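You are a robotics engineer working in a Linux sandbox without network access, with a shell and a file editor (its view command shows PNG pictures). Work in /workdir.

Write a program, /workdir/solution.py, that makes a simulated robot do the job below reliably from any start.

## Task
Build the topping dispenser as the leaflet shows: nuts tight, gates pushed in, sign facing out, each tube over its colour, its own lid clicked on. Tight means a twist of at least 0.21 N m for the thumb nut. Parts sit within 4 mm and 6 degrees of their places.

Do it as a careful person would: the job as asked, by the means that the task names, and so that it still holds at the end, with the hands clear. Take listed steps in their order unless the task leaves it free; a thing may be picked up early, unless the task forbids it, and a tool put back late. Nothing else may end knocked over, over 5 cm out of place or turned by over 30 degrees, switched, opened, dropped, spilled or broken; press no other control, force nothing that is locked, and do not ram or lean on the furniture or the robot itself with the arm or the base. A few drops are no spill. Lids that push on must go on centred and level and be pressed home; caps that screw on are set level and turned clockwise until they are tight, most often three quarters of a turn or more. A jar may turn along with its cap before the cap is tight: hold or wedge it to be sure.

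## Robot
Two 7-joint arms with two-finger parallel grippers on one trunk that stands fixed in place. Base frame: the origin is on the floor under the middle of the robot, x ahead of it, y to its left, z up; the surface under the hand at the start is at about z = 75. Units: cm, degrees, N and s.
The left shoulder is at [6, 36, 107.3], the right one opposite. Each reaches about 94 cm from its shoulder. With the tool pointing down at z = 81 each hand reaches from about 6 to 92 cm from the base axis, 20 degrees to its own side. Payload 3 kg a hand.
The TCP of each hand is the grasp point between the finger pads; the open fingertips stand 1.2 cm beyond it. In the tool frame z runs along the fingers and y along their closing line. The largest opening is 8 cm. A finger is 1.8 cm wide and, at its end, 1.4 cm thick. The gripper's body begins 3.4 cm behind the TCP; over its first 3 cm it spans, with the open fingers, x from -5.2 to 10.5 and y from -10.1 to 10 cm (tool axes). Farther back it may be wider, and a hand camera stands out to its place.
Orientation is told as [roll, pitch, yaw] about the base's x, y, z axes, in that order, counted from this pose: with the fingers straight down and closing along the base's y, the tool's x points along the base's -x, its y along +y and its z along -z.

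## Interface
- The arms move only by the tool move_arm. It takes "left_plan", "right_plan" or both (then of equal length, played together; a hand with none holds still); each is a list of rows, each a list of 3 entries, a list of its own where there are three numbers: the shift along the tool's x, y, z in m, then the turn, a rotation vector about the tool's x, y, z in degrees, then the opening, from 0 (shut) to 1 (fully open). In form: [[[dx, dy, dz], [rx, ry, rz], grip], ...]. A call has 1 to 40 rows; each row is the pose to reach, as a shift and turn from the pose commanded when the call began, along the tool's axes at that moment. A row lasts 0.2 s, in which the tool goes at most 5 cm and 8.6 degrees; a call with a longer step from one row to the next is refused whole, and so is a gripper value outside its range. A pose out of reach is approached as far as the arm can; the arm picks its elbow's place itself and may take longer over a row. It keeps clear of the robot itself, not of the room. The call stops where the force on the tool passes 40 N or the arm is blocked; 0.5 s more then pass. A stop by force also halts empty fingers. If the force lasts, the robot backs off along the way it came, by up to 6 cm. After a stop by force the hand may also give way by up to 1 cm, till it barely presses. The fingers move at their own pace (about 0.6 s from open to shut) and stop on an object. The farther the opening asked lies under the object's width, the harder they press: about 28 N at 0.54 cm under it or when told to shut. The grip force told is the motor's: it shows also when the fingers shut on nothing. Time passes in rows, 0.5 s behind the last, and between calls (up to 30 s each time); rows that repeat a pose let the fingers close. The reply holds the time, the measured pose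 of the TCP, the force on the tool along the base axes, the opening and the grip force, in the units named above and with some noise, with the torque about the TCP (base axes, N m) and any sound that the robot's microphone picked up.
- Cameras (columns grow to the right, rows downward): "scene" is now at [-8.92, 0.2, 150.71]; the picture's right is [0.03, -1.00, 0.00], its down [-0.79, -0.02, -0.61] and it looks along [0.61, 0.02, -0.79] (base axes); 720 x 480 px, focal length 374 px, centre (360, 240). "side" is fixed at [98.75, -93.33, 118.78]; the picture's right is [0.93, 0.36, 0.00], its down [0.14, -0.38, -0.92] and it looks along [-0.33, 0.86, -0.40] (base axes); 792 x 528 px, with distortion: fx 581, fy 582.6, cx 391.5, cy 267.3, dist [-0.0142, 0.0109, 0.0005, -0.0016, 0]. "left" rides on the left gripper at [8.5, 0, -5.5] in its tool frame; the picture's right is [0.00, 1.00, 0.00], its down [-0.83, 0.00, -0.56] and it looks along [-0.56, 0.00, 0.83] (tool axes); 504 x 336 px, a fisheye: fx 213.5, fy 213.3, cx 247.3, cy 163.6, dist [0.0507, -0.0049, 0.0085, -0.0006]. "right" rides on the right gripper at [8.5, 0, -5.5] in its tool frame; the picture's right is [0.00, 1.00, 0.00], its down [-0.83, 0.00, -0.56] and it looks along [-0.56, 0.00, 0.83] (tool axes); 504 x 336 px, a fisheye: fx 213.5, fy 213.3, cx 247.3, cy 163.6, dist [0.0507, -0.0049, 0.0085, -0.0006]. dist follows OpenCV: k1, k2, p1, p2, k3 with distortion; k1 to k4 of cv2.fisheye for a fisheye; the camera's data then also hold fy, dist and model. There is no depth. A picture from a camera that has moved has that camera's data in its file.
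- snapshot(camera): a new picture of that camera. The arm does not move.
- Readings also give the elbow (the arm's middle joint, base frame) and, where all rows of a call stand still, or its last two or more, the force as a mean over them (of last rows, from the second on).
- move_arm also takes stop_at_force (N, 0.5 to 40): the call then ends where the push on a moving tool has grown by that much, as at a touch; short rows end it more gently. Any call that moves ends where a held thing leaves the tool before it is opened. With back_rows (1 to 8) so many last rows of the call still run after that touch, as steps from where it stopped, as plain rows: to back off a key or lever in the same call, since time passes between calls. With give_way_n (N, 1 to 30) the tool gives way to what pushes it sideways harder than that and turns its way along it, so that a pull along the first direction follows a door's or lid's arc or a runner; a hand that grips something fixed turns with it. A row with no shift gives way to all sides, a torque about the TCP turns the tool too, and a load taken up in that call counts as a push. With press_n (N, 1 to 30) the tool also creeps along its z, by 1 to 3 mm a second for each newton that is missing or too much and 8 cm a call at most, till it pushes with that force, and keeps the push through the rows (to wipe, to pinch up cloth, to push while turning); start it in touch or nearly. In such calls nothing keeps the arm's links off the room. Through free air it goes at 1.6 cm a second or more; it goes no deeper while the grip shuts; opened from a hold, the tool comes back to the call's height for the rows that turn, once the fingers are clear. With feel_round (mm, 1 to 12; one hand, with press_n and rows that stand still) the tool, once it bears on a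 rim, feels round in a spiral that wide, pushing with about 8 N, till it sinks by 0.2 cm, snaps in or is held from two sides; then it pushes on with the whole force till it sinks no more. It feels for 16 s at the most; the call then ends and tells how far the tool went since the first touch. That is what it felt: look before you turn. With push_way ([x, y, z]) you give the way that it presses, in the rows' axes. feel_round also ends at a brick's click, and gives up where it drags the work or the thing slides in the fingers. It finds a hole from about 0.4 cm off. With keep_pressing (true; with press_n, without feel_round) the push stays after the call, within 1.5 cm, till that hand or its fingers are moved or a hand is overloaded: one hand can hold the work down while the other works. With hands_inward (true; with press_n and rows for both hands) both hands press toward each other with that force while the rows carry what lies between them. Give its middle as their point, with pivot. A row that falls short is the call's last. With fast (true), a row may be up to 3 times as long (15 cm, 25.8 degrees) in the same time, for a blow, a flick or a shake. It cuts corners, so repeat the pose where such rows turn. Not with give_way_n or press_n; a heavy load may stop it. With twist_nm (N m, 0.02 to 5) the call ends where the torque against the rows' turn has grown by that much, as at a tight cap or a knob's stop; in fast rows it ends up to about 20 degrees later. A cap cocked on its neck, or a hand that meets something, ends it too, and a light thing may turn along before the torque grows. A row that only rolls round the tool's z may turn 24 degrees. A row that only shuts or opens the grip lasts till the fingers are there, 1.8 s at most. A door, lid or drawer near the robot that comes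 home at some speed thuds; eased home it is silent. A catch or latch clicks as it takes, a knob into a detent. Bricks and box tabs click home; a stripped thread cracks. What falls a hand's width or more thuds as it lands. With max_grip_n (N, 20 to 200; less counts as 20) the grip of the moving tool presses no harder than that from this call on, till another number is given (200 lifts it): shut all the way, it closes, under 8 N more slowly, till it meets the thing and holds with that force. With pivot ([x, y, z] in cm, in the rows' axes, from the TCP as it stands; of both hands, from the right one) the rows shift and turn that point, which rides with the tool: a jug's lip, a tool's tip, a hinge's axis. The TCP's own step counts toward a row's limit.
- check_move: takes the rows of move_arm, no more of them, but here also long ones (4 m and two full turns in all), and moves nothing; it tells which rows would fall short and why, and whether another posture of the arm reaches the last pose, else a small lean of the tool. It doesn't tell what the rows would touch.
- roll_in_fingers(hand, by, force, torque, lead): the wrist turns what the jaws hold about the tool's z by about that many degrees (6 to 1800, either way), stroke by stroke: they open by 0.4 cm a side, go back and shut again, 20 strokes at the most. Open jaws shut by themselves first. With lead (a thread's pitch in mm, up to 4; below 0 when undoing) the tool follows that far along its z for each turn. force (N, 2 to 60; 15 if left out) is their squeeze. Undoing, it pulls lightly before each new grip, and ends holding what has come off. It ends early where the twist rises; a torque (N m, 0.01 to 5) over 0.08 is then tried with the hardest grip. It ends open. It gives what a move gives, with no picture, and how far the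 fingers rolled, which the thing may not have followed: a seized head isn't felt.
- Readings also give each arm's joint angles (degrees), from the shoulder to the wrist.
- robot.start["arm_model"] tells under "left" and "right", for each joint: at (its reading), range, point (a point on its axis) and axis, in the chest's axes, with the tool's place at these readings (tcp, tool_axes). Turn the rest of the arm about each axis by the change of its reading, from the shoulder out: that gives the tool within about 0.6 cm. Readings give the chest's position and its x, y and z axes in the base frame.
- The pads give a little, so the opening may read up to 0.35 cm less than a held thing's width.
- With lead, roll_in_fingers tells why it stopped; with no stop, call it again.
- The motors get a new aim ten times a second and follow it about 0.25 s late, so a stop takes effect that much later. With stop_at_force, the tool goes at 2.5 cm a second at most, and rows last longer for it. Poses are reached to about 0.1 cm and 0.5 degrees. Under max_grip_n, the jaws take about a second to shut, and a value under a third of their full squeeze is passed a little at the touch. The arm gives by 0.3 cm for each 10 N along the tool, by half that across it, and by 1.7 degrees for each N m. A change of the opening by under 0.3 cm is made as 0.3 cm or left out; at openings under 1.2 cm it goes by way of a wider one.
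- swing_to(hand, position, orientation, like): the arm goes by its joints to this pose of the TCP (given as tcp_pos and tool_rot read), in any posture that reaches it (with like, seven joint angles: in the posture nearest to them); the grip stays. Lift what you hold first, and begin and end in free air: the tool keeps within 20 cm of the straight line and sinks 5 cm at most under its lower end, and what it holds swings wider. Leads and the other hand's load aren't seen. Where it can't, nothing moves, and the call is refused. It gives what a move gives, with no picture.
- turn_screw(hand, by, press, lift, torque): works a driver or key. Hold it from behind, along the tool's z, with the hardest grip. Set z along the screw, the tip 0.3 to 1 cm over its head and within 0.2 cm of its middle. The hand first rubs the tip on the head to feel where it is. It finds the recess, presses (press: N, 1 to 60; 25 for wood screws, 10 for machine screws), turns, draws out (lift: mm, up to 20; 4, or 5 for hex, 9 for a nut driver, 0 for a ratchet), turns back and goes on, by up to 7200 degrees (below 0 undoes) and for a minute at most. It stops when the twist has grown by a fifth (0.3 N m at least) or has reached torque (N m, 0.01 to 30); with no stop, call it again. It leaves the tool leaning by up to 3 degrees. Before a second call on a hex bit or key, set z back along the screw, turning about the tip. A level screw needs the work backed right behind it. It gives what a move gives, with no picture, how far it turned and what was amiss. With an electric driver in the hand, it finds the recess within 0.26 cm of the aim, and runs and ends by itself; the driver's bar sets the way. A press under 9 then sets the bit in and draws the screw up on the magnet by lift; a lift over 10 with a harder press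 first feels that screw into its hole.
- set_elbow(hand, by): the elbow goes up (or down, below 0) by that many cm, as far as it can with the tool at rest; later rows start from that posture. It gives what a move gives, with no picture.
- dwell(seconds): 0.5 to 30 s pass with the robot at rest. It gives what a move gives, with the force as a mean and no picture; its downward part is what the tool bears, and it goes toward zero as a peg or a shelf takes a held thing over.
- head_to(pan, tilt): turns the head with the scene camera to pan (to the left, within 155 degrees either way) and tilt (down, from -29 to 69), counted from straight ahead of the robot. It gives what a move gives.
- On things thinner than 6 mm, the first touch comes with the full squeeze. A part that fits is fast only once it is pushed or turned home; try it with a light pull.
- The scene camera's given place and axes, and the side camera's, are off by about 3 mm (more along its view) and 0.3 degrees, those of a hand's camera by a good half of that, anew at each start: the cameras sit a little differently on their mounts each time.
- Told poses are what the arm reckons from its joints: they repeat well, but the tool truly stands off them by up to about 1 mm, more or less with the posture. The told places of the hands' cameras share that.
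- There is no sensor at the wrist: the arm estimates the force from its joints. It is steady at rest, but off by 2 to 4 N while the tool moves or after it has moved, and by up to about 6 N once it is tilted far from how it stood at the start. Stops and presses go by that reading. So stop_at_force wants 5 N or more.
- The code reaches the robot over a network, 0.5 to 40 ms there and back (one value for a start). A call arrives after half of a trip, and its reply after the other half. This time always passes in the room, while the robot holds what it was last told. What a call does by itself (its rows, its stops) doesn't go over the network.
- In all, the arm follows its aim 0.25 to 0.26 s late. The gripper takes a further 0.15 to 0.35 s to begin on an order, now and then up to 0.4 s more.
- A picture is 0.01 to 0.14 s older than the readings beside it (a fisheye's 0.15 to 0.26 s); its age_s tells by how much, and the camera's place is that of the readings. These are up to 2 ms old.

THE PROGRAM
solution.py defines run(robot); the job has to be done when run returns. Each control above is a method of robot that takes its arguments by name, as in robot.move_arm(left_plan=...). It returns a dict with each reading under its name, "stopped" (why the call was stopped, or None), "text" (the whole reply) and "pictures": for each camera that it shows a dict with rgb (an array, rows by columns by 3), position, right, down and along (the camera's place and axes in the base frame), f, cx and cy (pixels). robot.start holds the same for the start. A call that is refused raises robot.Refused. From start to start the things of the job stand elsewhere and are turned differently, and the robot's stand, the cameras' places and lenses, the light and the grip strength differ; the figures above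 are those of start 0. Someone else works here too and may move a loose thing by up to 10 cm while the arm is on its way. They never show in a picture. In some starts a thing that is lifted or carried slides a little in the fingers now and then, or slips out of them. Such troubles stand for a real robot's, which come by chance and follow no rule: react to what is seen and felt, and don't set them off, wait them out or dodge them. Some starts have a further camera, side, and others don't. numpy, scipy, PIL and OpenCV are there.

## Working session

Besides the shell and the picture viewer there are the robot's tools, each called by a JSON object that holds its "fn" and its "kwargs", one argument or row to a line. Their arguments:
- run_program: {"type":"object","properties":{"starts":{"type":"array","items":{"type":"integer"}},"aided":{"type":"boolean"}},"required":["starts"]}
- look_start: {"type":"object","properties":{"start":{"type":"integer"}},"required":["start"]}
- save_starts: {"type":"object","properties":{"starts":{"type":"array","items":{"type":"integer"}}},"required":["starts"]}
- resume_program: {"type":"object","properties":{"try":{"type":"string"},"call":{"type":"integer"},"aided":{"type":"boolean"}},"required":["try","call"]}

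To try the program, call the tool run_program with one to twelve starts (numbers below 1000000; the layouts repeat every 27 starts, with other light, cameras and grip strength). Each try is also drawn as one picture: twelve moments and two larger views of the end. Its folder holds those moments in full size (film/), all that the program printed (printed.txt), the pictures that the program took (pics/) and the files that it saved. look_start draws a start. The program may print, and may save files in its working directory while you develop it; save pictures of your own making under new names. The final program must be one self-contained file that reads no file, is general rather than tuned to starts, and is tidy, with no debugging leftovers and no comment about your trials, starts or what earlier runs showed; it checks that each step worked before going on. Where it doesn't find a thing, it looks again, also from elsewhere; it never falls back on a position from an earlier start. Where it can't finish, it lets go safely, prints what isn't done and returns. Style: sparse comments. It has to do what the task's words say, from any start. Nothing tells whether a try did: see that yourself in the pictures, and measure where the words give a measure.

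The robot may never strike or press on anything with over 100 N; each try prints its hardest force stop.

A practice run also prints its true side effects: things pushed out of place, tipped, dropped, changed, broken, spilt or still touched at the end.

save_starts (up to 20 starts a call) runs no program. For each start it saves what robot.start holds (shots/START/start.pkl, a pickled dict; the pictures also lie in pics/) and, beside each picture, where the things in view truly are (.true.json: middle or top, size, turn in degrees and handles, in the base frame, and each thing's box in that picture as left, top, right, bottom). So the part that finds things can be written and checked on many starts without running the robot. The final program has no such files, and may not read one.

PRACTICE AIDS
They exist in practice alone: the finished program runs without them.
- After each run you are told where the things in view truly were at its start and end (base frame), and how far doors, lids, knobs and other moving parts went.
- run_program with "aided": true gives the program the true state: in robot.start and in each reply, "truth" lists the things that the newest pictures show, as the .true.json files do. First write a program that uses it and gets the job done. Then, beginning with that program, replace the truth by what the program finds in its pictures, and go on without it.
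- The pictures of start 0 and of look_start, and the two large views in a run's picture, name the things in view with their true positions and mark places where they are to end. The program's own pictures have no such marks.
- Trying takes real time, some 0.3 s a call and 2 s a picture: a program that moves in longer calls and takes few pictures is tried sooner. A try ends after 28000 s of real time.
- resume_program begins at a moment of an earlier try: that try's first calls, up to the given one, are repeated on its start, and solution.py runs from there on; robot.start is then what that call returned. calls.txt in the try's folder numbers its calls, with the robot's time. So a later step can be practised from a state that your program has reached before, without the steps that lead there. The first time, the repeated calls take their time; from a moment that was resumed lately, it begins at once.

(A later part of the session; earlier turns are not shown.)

{"fn": "run_program", "kwargs": {
  "starts": [54,57,58,62,64,67,70,73]
}}

```text
start 54: the program ran to its end; ended at 760 s after 325 calls; force stops 0; side effects: none; picture: runs/035_start54/film.png
truly, at the start (base frame, cm): dispenser stand middle [70.8, -0.1, 80.9], turned -179.0 degrees; crumb tray middle [82.9, -37.0, 75.8], turned -98.0 degrees; dispenser bridge middle [50.0, -1.6, 75.8], turned 90.0 degrees; topping sign middle [59.5, -32.0, 76.9], turned 109.0 degrees; topping cup middle [27.1, -27.8, 76.6], turned -10.0 degrees; valve body middle [66.1, 27.7, 77.3], turned 3.0 degrees; slide gate middle [71.6, 31.1, 76.3], turned 95.0 degrees; chocolate chip tube middle [49.9, 46.7, 79.6], turned 102.0 degrees; topping cup middle [53.8, -49.3, 76.6], turned 108.0 degrees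; valve body middle [77.1, 47.5, 77.7], turned -47.0 degrees; slide gate middle [78.1, 13.4, 76.3], turned -102.0 degrees; sprinkle tube middle [66.5, 16.2, 79.6], turned -163.0 degrees; topping cup middle [83.2, -15.0, 76.6], turned -126.0 degrees; valve body middle [86.4, 25.7, 77.7], turned 61.0 degrees; slide gate middle [80.7, 34.5, 76.3], turned -59.0 degrees; pistachio tube middle [40.8, 36.6, 79.6], turned -9.0 degrees
truly, at the end (base frame, cm): dispenser stand middle [60.7, -6.6, 80.9], turned 112.0 degrees; crumb tray middle [60.0, -6.9, 77.4], turned -68.0 degrees; dispenser bridge middle [60.0, -6.9, 85.2], turned -68.0 degrees; topping sign middle [59.5, -32.0, 76.9], turned 109.0 degrees; topping cup middle [57.1, 0.1, 78.6], turned 101.0 degrees; valve body middle [66.1, 27.7, 77.3], turned 3.0 degrees; slide gate middle [71.6, 31.1, 76.3], turned 95.0 degrees; chocolate chip tube middle [49.9, 46.7, 79.6], turned 102.0 degrees; topping cup middle [62.8, -14.1, 78.6], turned -155.0 degrees; valve body middle [77.1, 47.5, 77.7], turned -47.0 degrees; slide gate middle [78.1, 13.4, 76.3], turned -102.0 degrees; sprinkle tube middle [66.5, 16.2, 79.6], turned -163.0 degrees; topping cup middle [59.9, -6.9, 78.6], turned -149.0 degrees; valve body middle [86.4, 25.7, 77.7], turned 61.0 degrees; slide gate middle [80.7, 34.5, 76.3], turned -59.0 degrees; pistachio tube middle [40.8, 36.6, 79.6], turned -9.0 degrees
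Stopped, because a move wouldn't be safe for the arm. Not done: tightening it, thumb nut, tightening it, valve body, valve body, valve body, slide gate, slide gate, slide gate, tube, tube, tube, brown lid, clicking it on, pink lid, clicking it on, green lid, clicking it on, sign, putting the sign's holder back.

start 57: the program ran to its end; ended at 1160 s after 487 calls; force stops 0; side effects: none; picture: runs/035_start57/film.png
truly, at the start (base frame, cm): dispenser stand middle [75.0, 7.7, 80.9], turned 48.0 degrees; crumb tray middle [74.5, -24.9, 75.8], turned -96.0 degrees; dispenser bridge middle [50.1, 8.4, 75.8], turned 83.0 degrees; topping sign middle [61.9, -24.5, 76.9], turned 108.0 degrees; topping cup middle [49.5, -38.6, 76.6], turned 88.0 degrees; valve body middle [58.0, 31.2, 78.3], turned 90.0 degrees; slide gate middle [69.5, 36.8, 76.3], turned 116.0 degrees; chocolate chip tube middle [46.1, 54.4, 79.6], turned -83.0 degrees; topping cup middle [33.9, -19.1, 76.6], turned 21.0 degrees; valve body middle [39.2, 39.1, 77.7], turned 153.0 degrees; slide gate middle [39.5, 46.6, 76.3], turned -66.0 degrees; sprinkle tube middle [58.2, 58.4, 79.6], turned 71.0 degrees; topping cup middle [43.4, -22.4, 76.6], turned -149.0 degrees; valve body middle [83.0, 40.6, 77.7], turned -113.0 degrees; slide gate middle [72.3, 56.2, 76.3], turned -27.0 degrees; pistachio tube middle [68.2, 46.9, 79.6], turned -106.0 degrees
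truly, at the end (base frame, cm): dispenser stand middle [64.6, 8.6, 80.9], turned 79.0 degrees; crumb tray middle [63.9, 8.7, 77.4], turned -102.0 degrees; dispenser bridge middle [63.9, 8.8, 85.2], turned 79.0 degrees; topping sign middle [61.9, -24.5, 76.9], turned 108.0 degrees; topping cup middle [62.5, 1.3, 78.6], turned 123.0 degrees; valve body middle [63.9, 8.8, 86.1], turned 78.0 degrees; slide gate middle [69.5, 36.8, 76.3], turned 116.0 degrees; chocolate chip tube middle [46.1, 54.4, 79.6], turned -83.0 degrees; topping cup middle [65.5, 16.1, 78.6], turned 84.0 degrees; valve body middle [38.9, 39.0, 77.7], turned 152.0 degrees; slide gate middle [39.5, 46.6, 76.3], turned -66.0 degrees; sprinkle tube middle [58.2, 58.4, 79.6], turned 71.0 degrees; topping cup middle [64.0, 8.7, 78.6], turned 154.0 degrees; valve body middle [62.4, 1.3, 86.1], turned 79.0 degrees; slide gate middle [72.3, 56.2, 76.3], turned -27.0 degrees; pistachio tube middle [68.2, 46.9, 79.6], turned -106.0 degrees
Stopped, because the valve body wasn't gripped well. Not done: valve body, slide gate, slide gate, slide gate, tube, tube, tube, brown lid, clicking it on, pink lid, clicking it on, green lid, clicking it on, sign, putting the sign's holder back.

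start 58: the program ran to its end; ended at 2716 s after 1282 calls; force stops 0; side effects: none; picture: runs/035_start58/film.png
truly, at the start (base frame, cm): dispenser stand middle [67.5, -17.6, 80.9], turned -97.0 degrees; crumb tray middle [53.1, 24.1, 75.8], turned 11.0 degrees; dispenser bridge middle [80.7, -17.8, 75.8], turned -92.0 degrees; topping sign middle [68.5, 9.9, 76.9], turned -94.0 degrees; topping cup middle [70.3, 26.9, 76.6], turned -10.0 degrees; valve body middle [70.3, -39.3, 78.3], turned -92.0 degrees; slide gate middle [46.3, -20.0, 76.3], turned 97.0 degrees; chocolate chip tube middle [63.4, -66.2, 79.6], turned 19.0 degrees; topping cup middle [42.8, 0.6, 76.6], turned -96.0 degrees; valve body middle [74.7, -70.0, 77.7], turned 34.0 degrees; slide gate middle [39.5, -24.4, 76.3], turned -6.0 degrees; sprinkle tube middle [78.3, -39.5, 80.3], turned -92.0 degrees; topping cup middle [76.4, 19.0, 76.6], turned 176.0 degrees; valve body middle [39.9, -40.7, 77.7], turned 21.0 degrees; slide gate middle [44.2, -32.6, 76.3], turned 4.0 degrees; pistachio tube middle [90.6, -57.5, 79.6], turned -17.0 degrees
truly, at the end (base frame, cm): dispenser stand middle [50.8, 10.1, 80.9], turned 120.0 degrees; crumb tray middle [50.2, 9.7, 77.4], turned -60.0 degrees; dispenser bridge middle [50.2, 9.8, 85.2], turned -60.0 degrees; topping sign middle [60.4, -15.4, 76.9], turned 75.0 degrees; topping cup middle [54.0, 3.1, 78.6], turned 155.0 degrees; valve body middle [50.1, 9.7, 86.1], turned -59.0 degrees; slide gate middle [54.6, 3.6, 87.4], turned 121.0 degrees; chocolate chip tube middle [54.0, 3.3, 92.1], turned 110.0 degrees; topping cup middle [46.4, 16.2, 78.6], turned -52.0 degrees; valve body middle [46.4, 16.4, 86.1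], turned 121.0 degrees; slide gate middle [47.0, 16.7, 87.4], turned 121.0 degrees; sprinkle tube middle [50.2, 9.7, 92.1], turned -1.0 degrees; topping cup middle [50.4, 9.7, 78.6], turned -169.0 degrees; valve body middle [54.0, 3.3, 86.1], turned 121.0 degrees; slide gate middle [50.7, 10.1, 87.4], turned 121.0 degrees; pistachio tube middle [46.5, 16.4, 92.1], turned 166.0 degrees
Stopped, because the sign isn't where it was. Not done: sign, putting the sign's holder back.

start 62: the program ran to its end; ended at 2350 s after 1125 calls; force stops 0; side effects: none; picture: runs/035_start62/film.png
truly, at the start (base frame, cm): dispenser stand middle [63.2, 6.8, 80.9], turned 91.0 degrees; crumb tray middle [86.3, -23.5, 75.8], turned -89.0 degrees; dispenser bridge middle [49.7, 7.7, 75.8], turned 87.0 degrees; topping sign middle [59.6, -21.3, 76.9], turned 62.0 degrees; topping cup middle [46.6, -40.7, 76.6], turned 25.0 degrees; valve body middle [33.5, 47.0, 77.7], turned 122.0 degrees; slide gate middle [86.5, 3.3, 76.3], turned -117.0 degrees; chocolate chip tube middle [72.1, 41.7, 79.6], turned -63.0 degrees; topping cup middle [76.8, -2.0, 76.6], turned -151.0 degrees; valve body middle [82.9, 54.5, 77.7], turned -89.0 degrees; slide gate middle [81.0, 19.1, 76.3], turned 103.0 degrees; sprinkle tube middle [53.6, 33.3, 80.3], turned 89.0 degrees; topping cup middle [33.8, -13.4, 76.6], turned 115.0 degrees; valve body middle [44.8, 42.5, 77.7], turned 157.0 degrees; slide gate middle [86.6, 34.5, 76.3], turned 148.0 degrees; pistachio tube middle [70.0, 52.1, 79.6], turned 166.0 degrees
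truly, at the end (base frame, cm): dispenser stand middle [63.1, 6.8, 80.9], turned 92.0 degrees; crumb tray middle [62.5, 6.9, 77.4], turned -88.0 degrees; dispenser bridge middle [62.4, 6.8, 85.2], turned 92.0 degrees; topping sign middle [48.2, -18.8, 76.9], turned 106.0 degrees; topping cup middle [62.7, -0.7, 78.6], turned 72.0 degrees; valve body middle [62.2, 14.4, 86.1], turned 93.0 degrees; slide gate middle [63.3, -0.8, 87.4], turned 91.0 degrees; chocolate chip tube middle [62.7, -0.8, 92.1], turned -77.0 degrees; topping cup middle [62.6, 7.0, 78.6], turned -149.0 degrees; valve body middle [62.6, -0.8, 86.1], turned 91.0 degrees; slide gate middle [62.9, 14.4, 87.4], turned 93.0 degrees; sprinkle tube middle [62.4, 6.9, 92.1], turned 31.0 degrees; topping cup middle [62.4, 14.4, 78.6], turned 42.0 degrees; valve body middle [62.4, 6.8, 86.1], turned 92.0 degrees; slide gate middle [63.1, 6.9, 87.4], turned 92.0 degrees; pistachio tube middle [62.2, 14.3, 92.1], turned 49.0 degrees
Stopped, because the sign isn't between the fingers. Not done: sign, putting the sign's holder back.

start 64: the program ran to its end; ended at 1585 s after 692 calls; force stops 0; side effects: none; picture: runs/035_start64/film.png
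truly, at the start (base frame, cm): dispenser stand middle [63.2, 7.4, 80.9], turned 80.0 degrees; crumb tray middle [82.8, -14.1, 75.8], turned -119.0 degrees; dispenser bridge middle [50.0, 8.4, 75.8], turned 90.0 degrees; topping sign middle [65.3, -22.8, 76.9], turned 98.0 degrees; topping cup middle [59.7, -37.4, 76.6], turned -138.0 degrees; valve body middle [72.6, 47.6, 77.7], turned -49.0 degrees; slide gate middle [80.0, 28.8, 76.3], turned -125.0 degrees; chocolate chip tube middle [49.7, 60.7, 79.6], turned 16.0 degrees; topping cup middle [55.2, -18.7, 76.6], turned 55.0 degrees; valve body middle [57.8, 57.2, 77.7], turned 177.0 degrees; slide gate middle [37.8, 46.6, 76.3], turned -149.0 degrees; sprinkle tube middle [50.0, 31.2, 80.3], turned 90.0 degrees; topping cup middle [52.5, -27.6, 76.6], turned 173.0 degrees; valve body middle [65.1, 48.1, 77.7], turned -3.0 degrees; slide gate middle [82.9, 15.4, 76.3], turned 87.0 degrees; pistachio tube middle [69.7, 33.9, 79.6], turned -69.0 degrees
truly, at the end (base frame, cm): dispenser stand middle [58.8, 7.4, 80.9], turned 64.0 degrees; crumb tray middle [58.2, 7.7, 77.4], turned -117.0 degrees; dispenser bridge middle [58.2, 7.7, 85.2], turned 64.0 degrees; topping sign middle [65.3, -22.8, 76.9], turned 98.0 degrees; topping cup middle [54.9, 1.0, 78.6], turned -103.0 degrees; valve body middle [58.4, 7.6, 86.6], turned -87.0 degrees; slide gate middle [80.0, 28.8, 76.3], turned -125.0 degrees; chocolate chip tube middle [49.7, 60.7, 79.6], turned 16.0 degrees; topping cup middle [58.3, 7.6, 78.6], turned 43.0 degrees; valve body middle [61.6, 14.6, 86.1], turned -116.0 degrees; slide gate middle [63.9, 7.3, 86.3], turned 82.0 degrees; sprinkle tube middle [50.0, 31.2, 80.3], turned 90.0 degrees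; topping cup middle [61.7, 14.5, 78.6], turned 86.0 degrees; valve body middle [54.9, 0.9, 86.1], turned -116.0 degrees; slide gate middle [55.5, 0.6, 87.4], turned 64.0 degrees; pistachio tube middle [69.7, 33.9, 79.6], turned -69.0 degrees
Stopped, because the stand can't be found. Not done: slide gate, slide gate, tube, tube, tube, brown lid, clicking it on, pink lid, clicking it on, green lid, clicking it on, sign, putting the sign's holder back.

start 67: the program ran to its end; ended at 1067 s after 493 calls; force stops 2, the hardest at 40 N; side effects: none; picture: runs/035_start67/film.png
truly, at the start (base frame, cm): dispenser stand middle [73.8, 18.2, 80.9], turned -178.0 degrees; crumb tray middle [70.4, -24.4, 75.8], turned 97.0 degrees; dispenser bridge middle [61.3, 3.3, 75.8], turned -179.0 degrees; topping sign middle [60.2, -23.0, 76.9], turned 87.0 degrees; topping cup middle [51.8, -39.8, 76.6], turned 66.0 degrees; valve body middle [67.2, 42.4, 77.7], turned 8.0 degrees; slide gate middle [48.6, 23.8, 76.3], turned -68.0 degrees; chocolate chip tube middle [63.6, 29.9, 79.6], turned 81.0 degrees; topping cup middle [44.8, -20.5, 76.6], turned 30.0 degrees; valve body middle [78.7, 59.2, 77.7], turned 21.0 degrees; slide gate middle [48.5, 60.0, 76.3], turned 48.0 degrees; sprinkle tube middle [50.0, 31.2, 80.3], turned 90.0 degrees; topping cup middle [82.2, -9.3, 76.6], turned -13.0 degrees; valve body middle [37.7, 48.3, 77.7], turned -28.0 degrees; slide gate middle [70.1, 49.7, 76.3], turned 99.0 degrees; pistachio tube middle [80.4, 44.7, 79.6], turned 176.0 degrees
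truly, at the end (base frame, cm): dispenser stand middle [59.2, 3.6, 80.9], turned 93.0 degrees; crumb tray middle [58.5, 3.4, 77.4], turned 93.0 degrees; dispenser bridge middle [58.6, 3.5, 85.2], turned -87.0 degrees; topping sign middle [60.2, -23.0, 76.9], turned 87.0 degrees; topping cup middle [58.9, -4.2, 78.6], turned 115.0 degrees; valve body middle [67.2, 42.4, 77.7], turned 8.0 degrees; slide gate middle [48.6, 23.8, 76.3], turned -68.0 degrees; chocolate chip tube middle [63.6, 29.9, 79.6], turned 81.0 degrees; topping cup middle [58.4, 3.5, 78.6], turned 63.0 degrees; valve body middle [78.7, 59.2, 77.7], turned 21.0 degrees; slide gate middle [48.5, 60.0, 76.3], turned 48.0 degrees; sprinkle tube middle [50.0, 31.2, 80.3], turned 90.0 degrees; topping cup middle [58.1, 11.1, 78.6], turned 20.0 degrees; valve body middle [37.7, 48.3, 77.7], turned -28.0 degrees; slide gate middle [70.1, 49.7, 76.3], turned 99.0 degrees; pistachio tube middle [80.4, 44.7, 79.6], turned 176.0 degrees
Stopped, because there is no way to take the thumb nut. Not done: thumb nut, tightening it, valve body, valve body, valve body, slide gate, slide gate, slide gate, tube, tube, tube, brown lid, clicking it on, pink lid, clicking it on, green lid, clicking it on, sign, putting the sign's holder back.

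start 70: the program ran to its end; ended at 651 s after 251 calls; force stops 0; side effects: none; picture: runs/035_start70/film.png
truly, at the start (base frame, cm): dispenser stand middle [61.3, 6.9, 80.9], turned 87.0 degrees; crumb tray middle [83.0, -14.0, 75.8], turned -7.0 degrees; dispenser bridge middle [50.0, 8.4, 75.8], turned 90.0 degrees; topping sign middle [61.2, -21.7, 76.9], turned 91.0 degrees; topping cup middle [78.9, -29.7, 76.6], turned -176.0 degrees; valve body middle [40.5, 42.0, 77.7], turned -135.0 degrees; slide gate middle [68.3, 38.7, 76.3], turned 126.0 degrees; chocolate chip tube middle [70.7, 30.5, 79.6], turned 90.0 degrees; topping cup middle [30.7, -17.1, 76.6], turned -118.0 degrees; valve body middle [91.5, 29.5, 77.7], turned -136.0 degrees; slide gate middle [91.1, 43.4, 76.3], turned -149.0 degrees; sprinkle tube middle [51.4, 30.4, 80.3], turned 93.0 degrees; topping cup middle [44.1, -25.9, 76.6], turned 153.0 degrees; valve body middle [55.9, 55.3, 77.7], turned 174.0 degrees; slide gate middle [79.7, 51.4, 76.3], turned -28.0 degrees; pistachio tube middle [89.4, 20.7, 79.6], turned 56.0 degrees
truly, at the end (base frame, cm): dispenser stand middle [61.1, 6.9, 80.9], turned 86.0 degrees; crumb tray middle [60.4, 7.0, 77.4], turned 86.0 degrees; dispenser bridge middle [60.3, 7.0, 85.2], turned 86.0 degrees; topping sign middle [61.2, -21.7, 76.9], turned 91.0 degrees; topping cup middle [59.9, -0.6, 78.6], turned -120.0 degrees; valve body middle [40.5, 42.0, 77.7], turned -135.0 degrees; slide gate middle [68.3, 38.7, 76.3], turned 126.0 degrees; chocolate chip tube middle [70.7, 30.5, 79.6], turned 90.0 degrees; topping cup middle [60.9, 14.6, 78.6], turned 163.0 degrees; valve body middle [91.5, 29.5, 77.7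], turned -136.0 degrees; slide gate middle [91.1, 43.4, 76.3], turned -149.0 degrees; sprinkle tube middle [51.4, 30.4, 80.3], turned 93.0 degrees; topping cup middle [60.3, 7.0, 78.6], turned 164.0 degrees; valve body middle [55.9, 55.3, 77.7], turned 174.0 degrees; slide gate middle [79.7, 51.4, 76.3], turned -28.0 degrees; pistachio tube middle [89.4, 20.7, 79.6], turned 56.0 degrees
Stopped, because a move wouldn't be safe for the arm. Not done: tightening it, thumb nut, tightening it, valve body, valve body, valve body, slide gate, slide gate, slide gate, tube, tube, tube, brown lid, clicking it on, pink lid, clicking it on, green lid, clicking it on, sign, putting the sign's holder back.

start 73: the program ran to its end; ended at 582 s after 316 calls; force stops 1, the hardest at 73 N; side effects: none; picture: runs/035_start73/film.png
truly, at the start (base frame, cm): dispenser stand middle [65.6, 9.3, 80.9], turned 95.0 degrees; crumb tray middle [82.2, -17.1, 75.8], turned 165.0 degrees; dispenser bridge middle [47.2, 7.6, 75.8], turned 92.0 degrees; topping sign middle [61.1, -18.8, 76.9], turned 95.0 degrees; topping cup middle [53.9, -35.9, 76.6], turned -153.0 degrees; valve body middle [63.0, 62.1, 77.7], turned 100.0 degrees; slide gate middle [82.7, 27.3, 76.3], turned -168.0 degrees; chocolate chip tube middle [38.1, 54.9, 79.6], turned 163.0 degrees; topping cup middle [45.5, -22.7, 76.6], turned 62.0 degrees; valve body middle [70.0, 54.5, 77.7], turned 176.0 degrees; slide gate middle [82.0, 36.4, 76.3], turned 177.0 degrees; sprinkle tube middle [38.6, 40.1, 79.6], turned -120.0 degrees; topping cup middle [41.4, -13.9, 76.6], turned 133.0 degrees; valve body middle [58.0, 47.6, 78.3], turned 90.0 degrees; slide gate middle [81.3, 45.3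, 76.3], turned -170.0 degrees; pistachio tube middle [50.0, 39.4, 80.3], turned 90.0 degrees
truly, at the end (base frame, cm): dispenser stand middle [56.0, -8.5, 80.9], turned 65.0 degrees; crumb tray middle [55.4, -8.3, 77.4], turned -114.0 degrees; dispenser bridge middle [46.8, 7.6, 75.8], turned 90.0 degrees; topping sign middle [59.7, -31.6, 76.9], turned 147.0 degrees; topping cup middle [52.2, -15.3, 78.6], turned -116.0 degrees; valve body middle [63.0, 62.1, 77.7], turned 100.0 degrees; slide gate middle [82.7, 27.3, 76.3], turned -168.0 degrees; chocolate chip tube middle [38.1, 54.9, 79.6], turned 163.0 degrees; topping cup middle [44.3, -23.9, 76.6], turned 48.0 degrees; valve body middle [70.0, 54.5, 77.7], turned 176.0 degrees; slide gate middle [82.0, 36.4, 76.3], turned 177.0 degrees; sprinkle tube middle [38.6, 40.1, 79.6], turned -120.0 degrees; topping cup middle [41.4, -13.9, 76.6], turned 133.0 degrees; valve body middle [58.0, 47.6, 78.3], turned 90.0 degrees; slide gate middle [81.3, 45.3, 76.3], turned -170.0 degrees; pistachio tube middle [50.0, 39.4, 80.3], turned 90.0 degrees
Stopped, because the stand can't be found. Not done: cup, cup, bridge, thumb nut, tightening it, thumb nut, tightening it, valve body, valve body, valve body, slide gate, slide gate, slide gate, tube, tube, tube, brown lid, clicking it on, pink lid, clicking it on, green lid, clicking it on, sign, putting the sign's holder back.
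```

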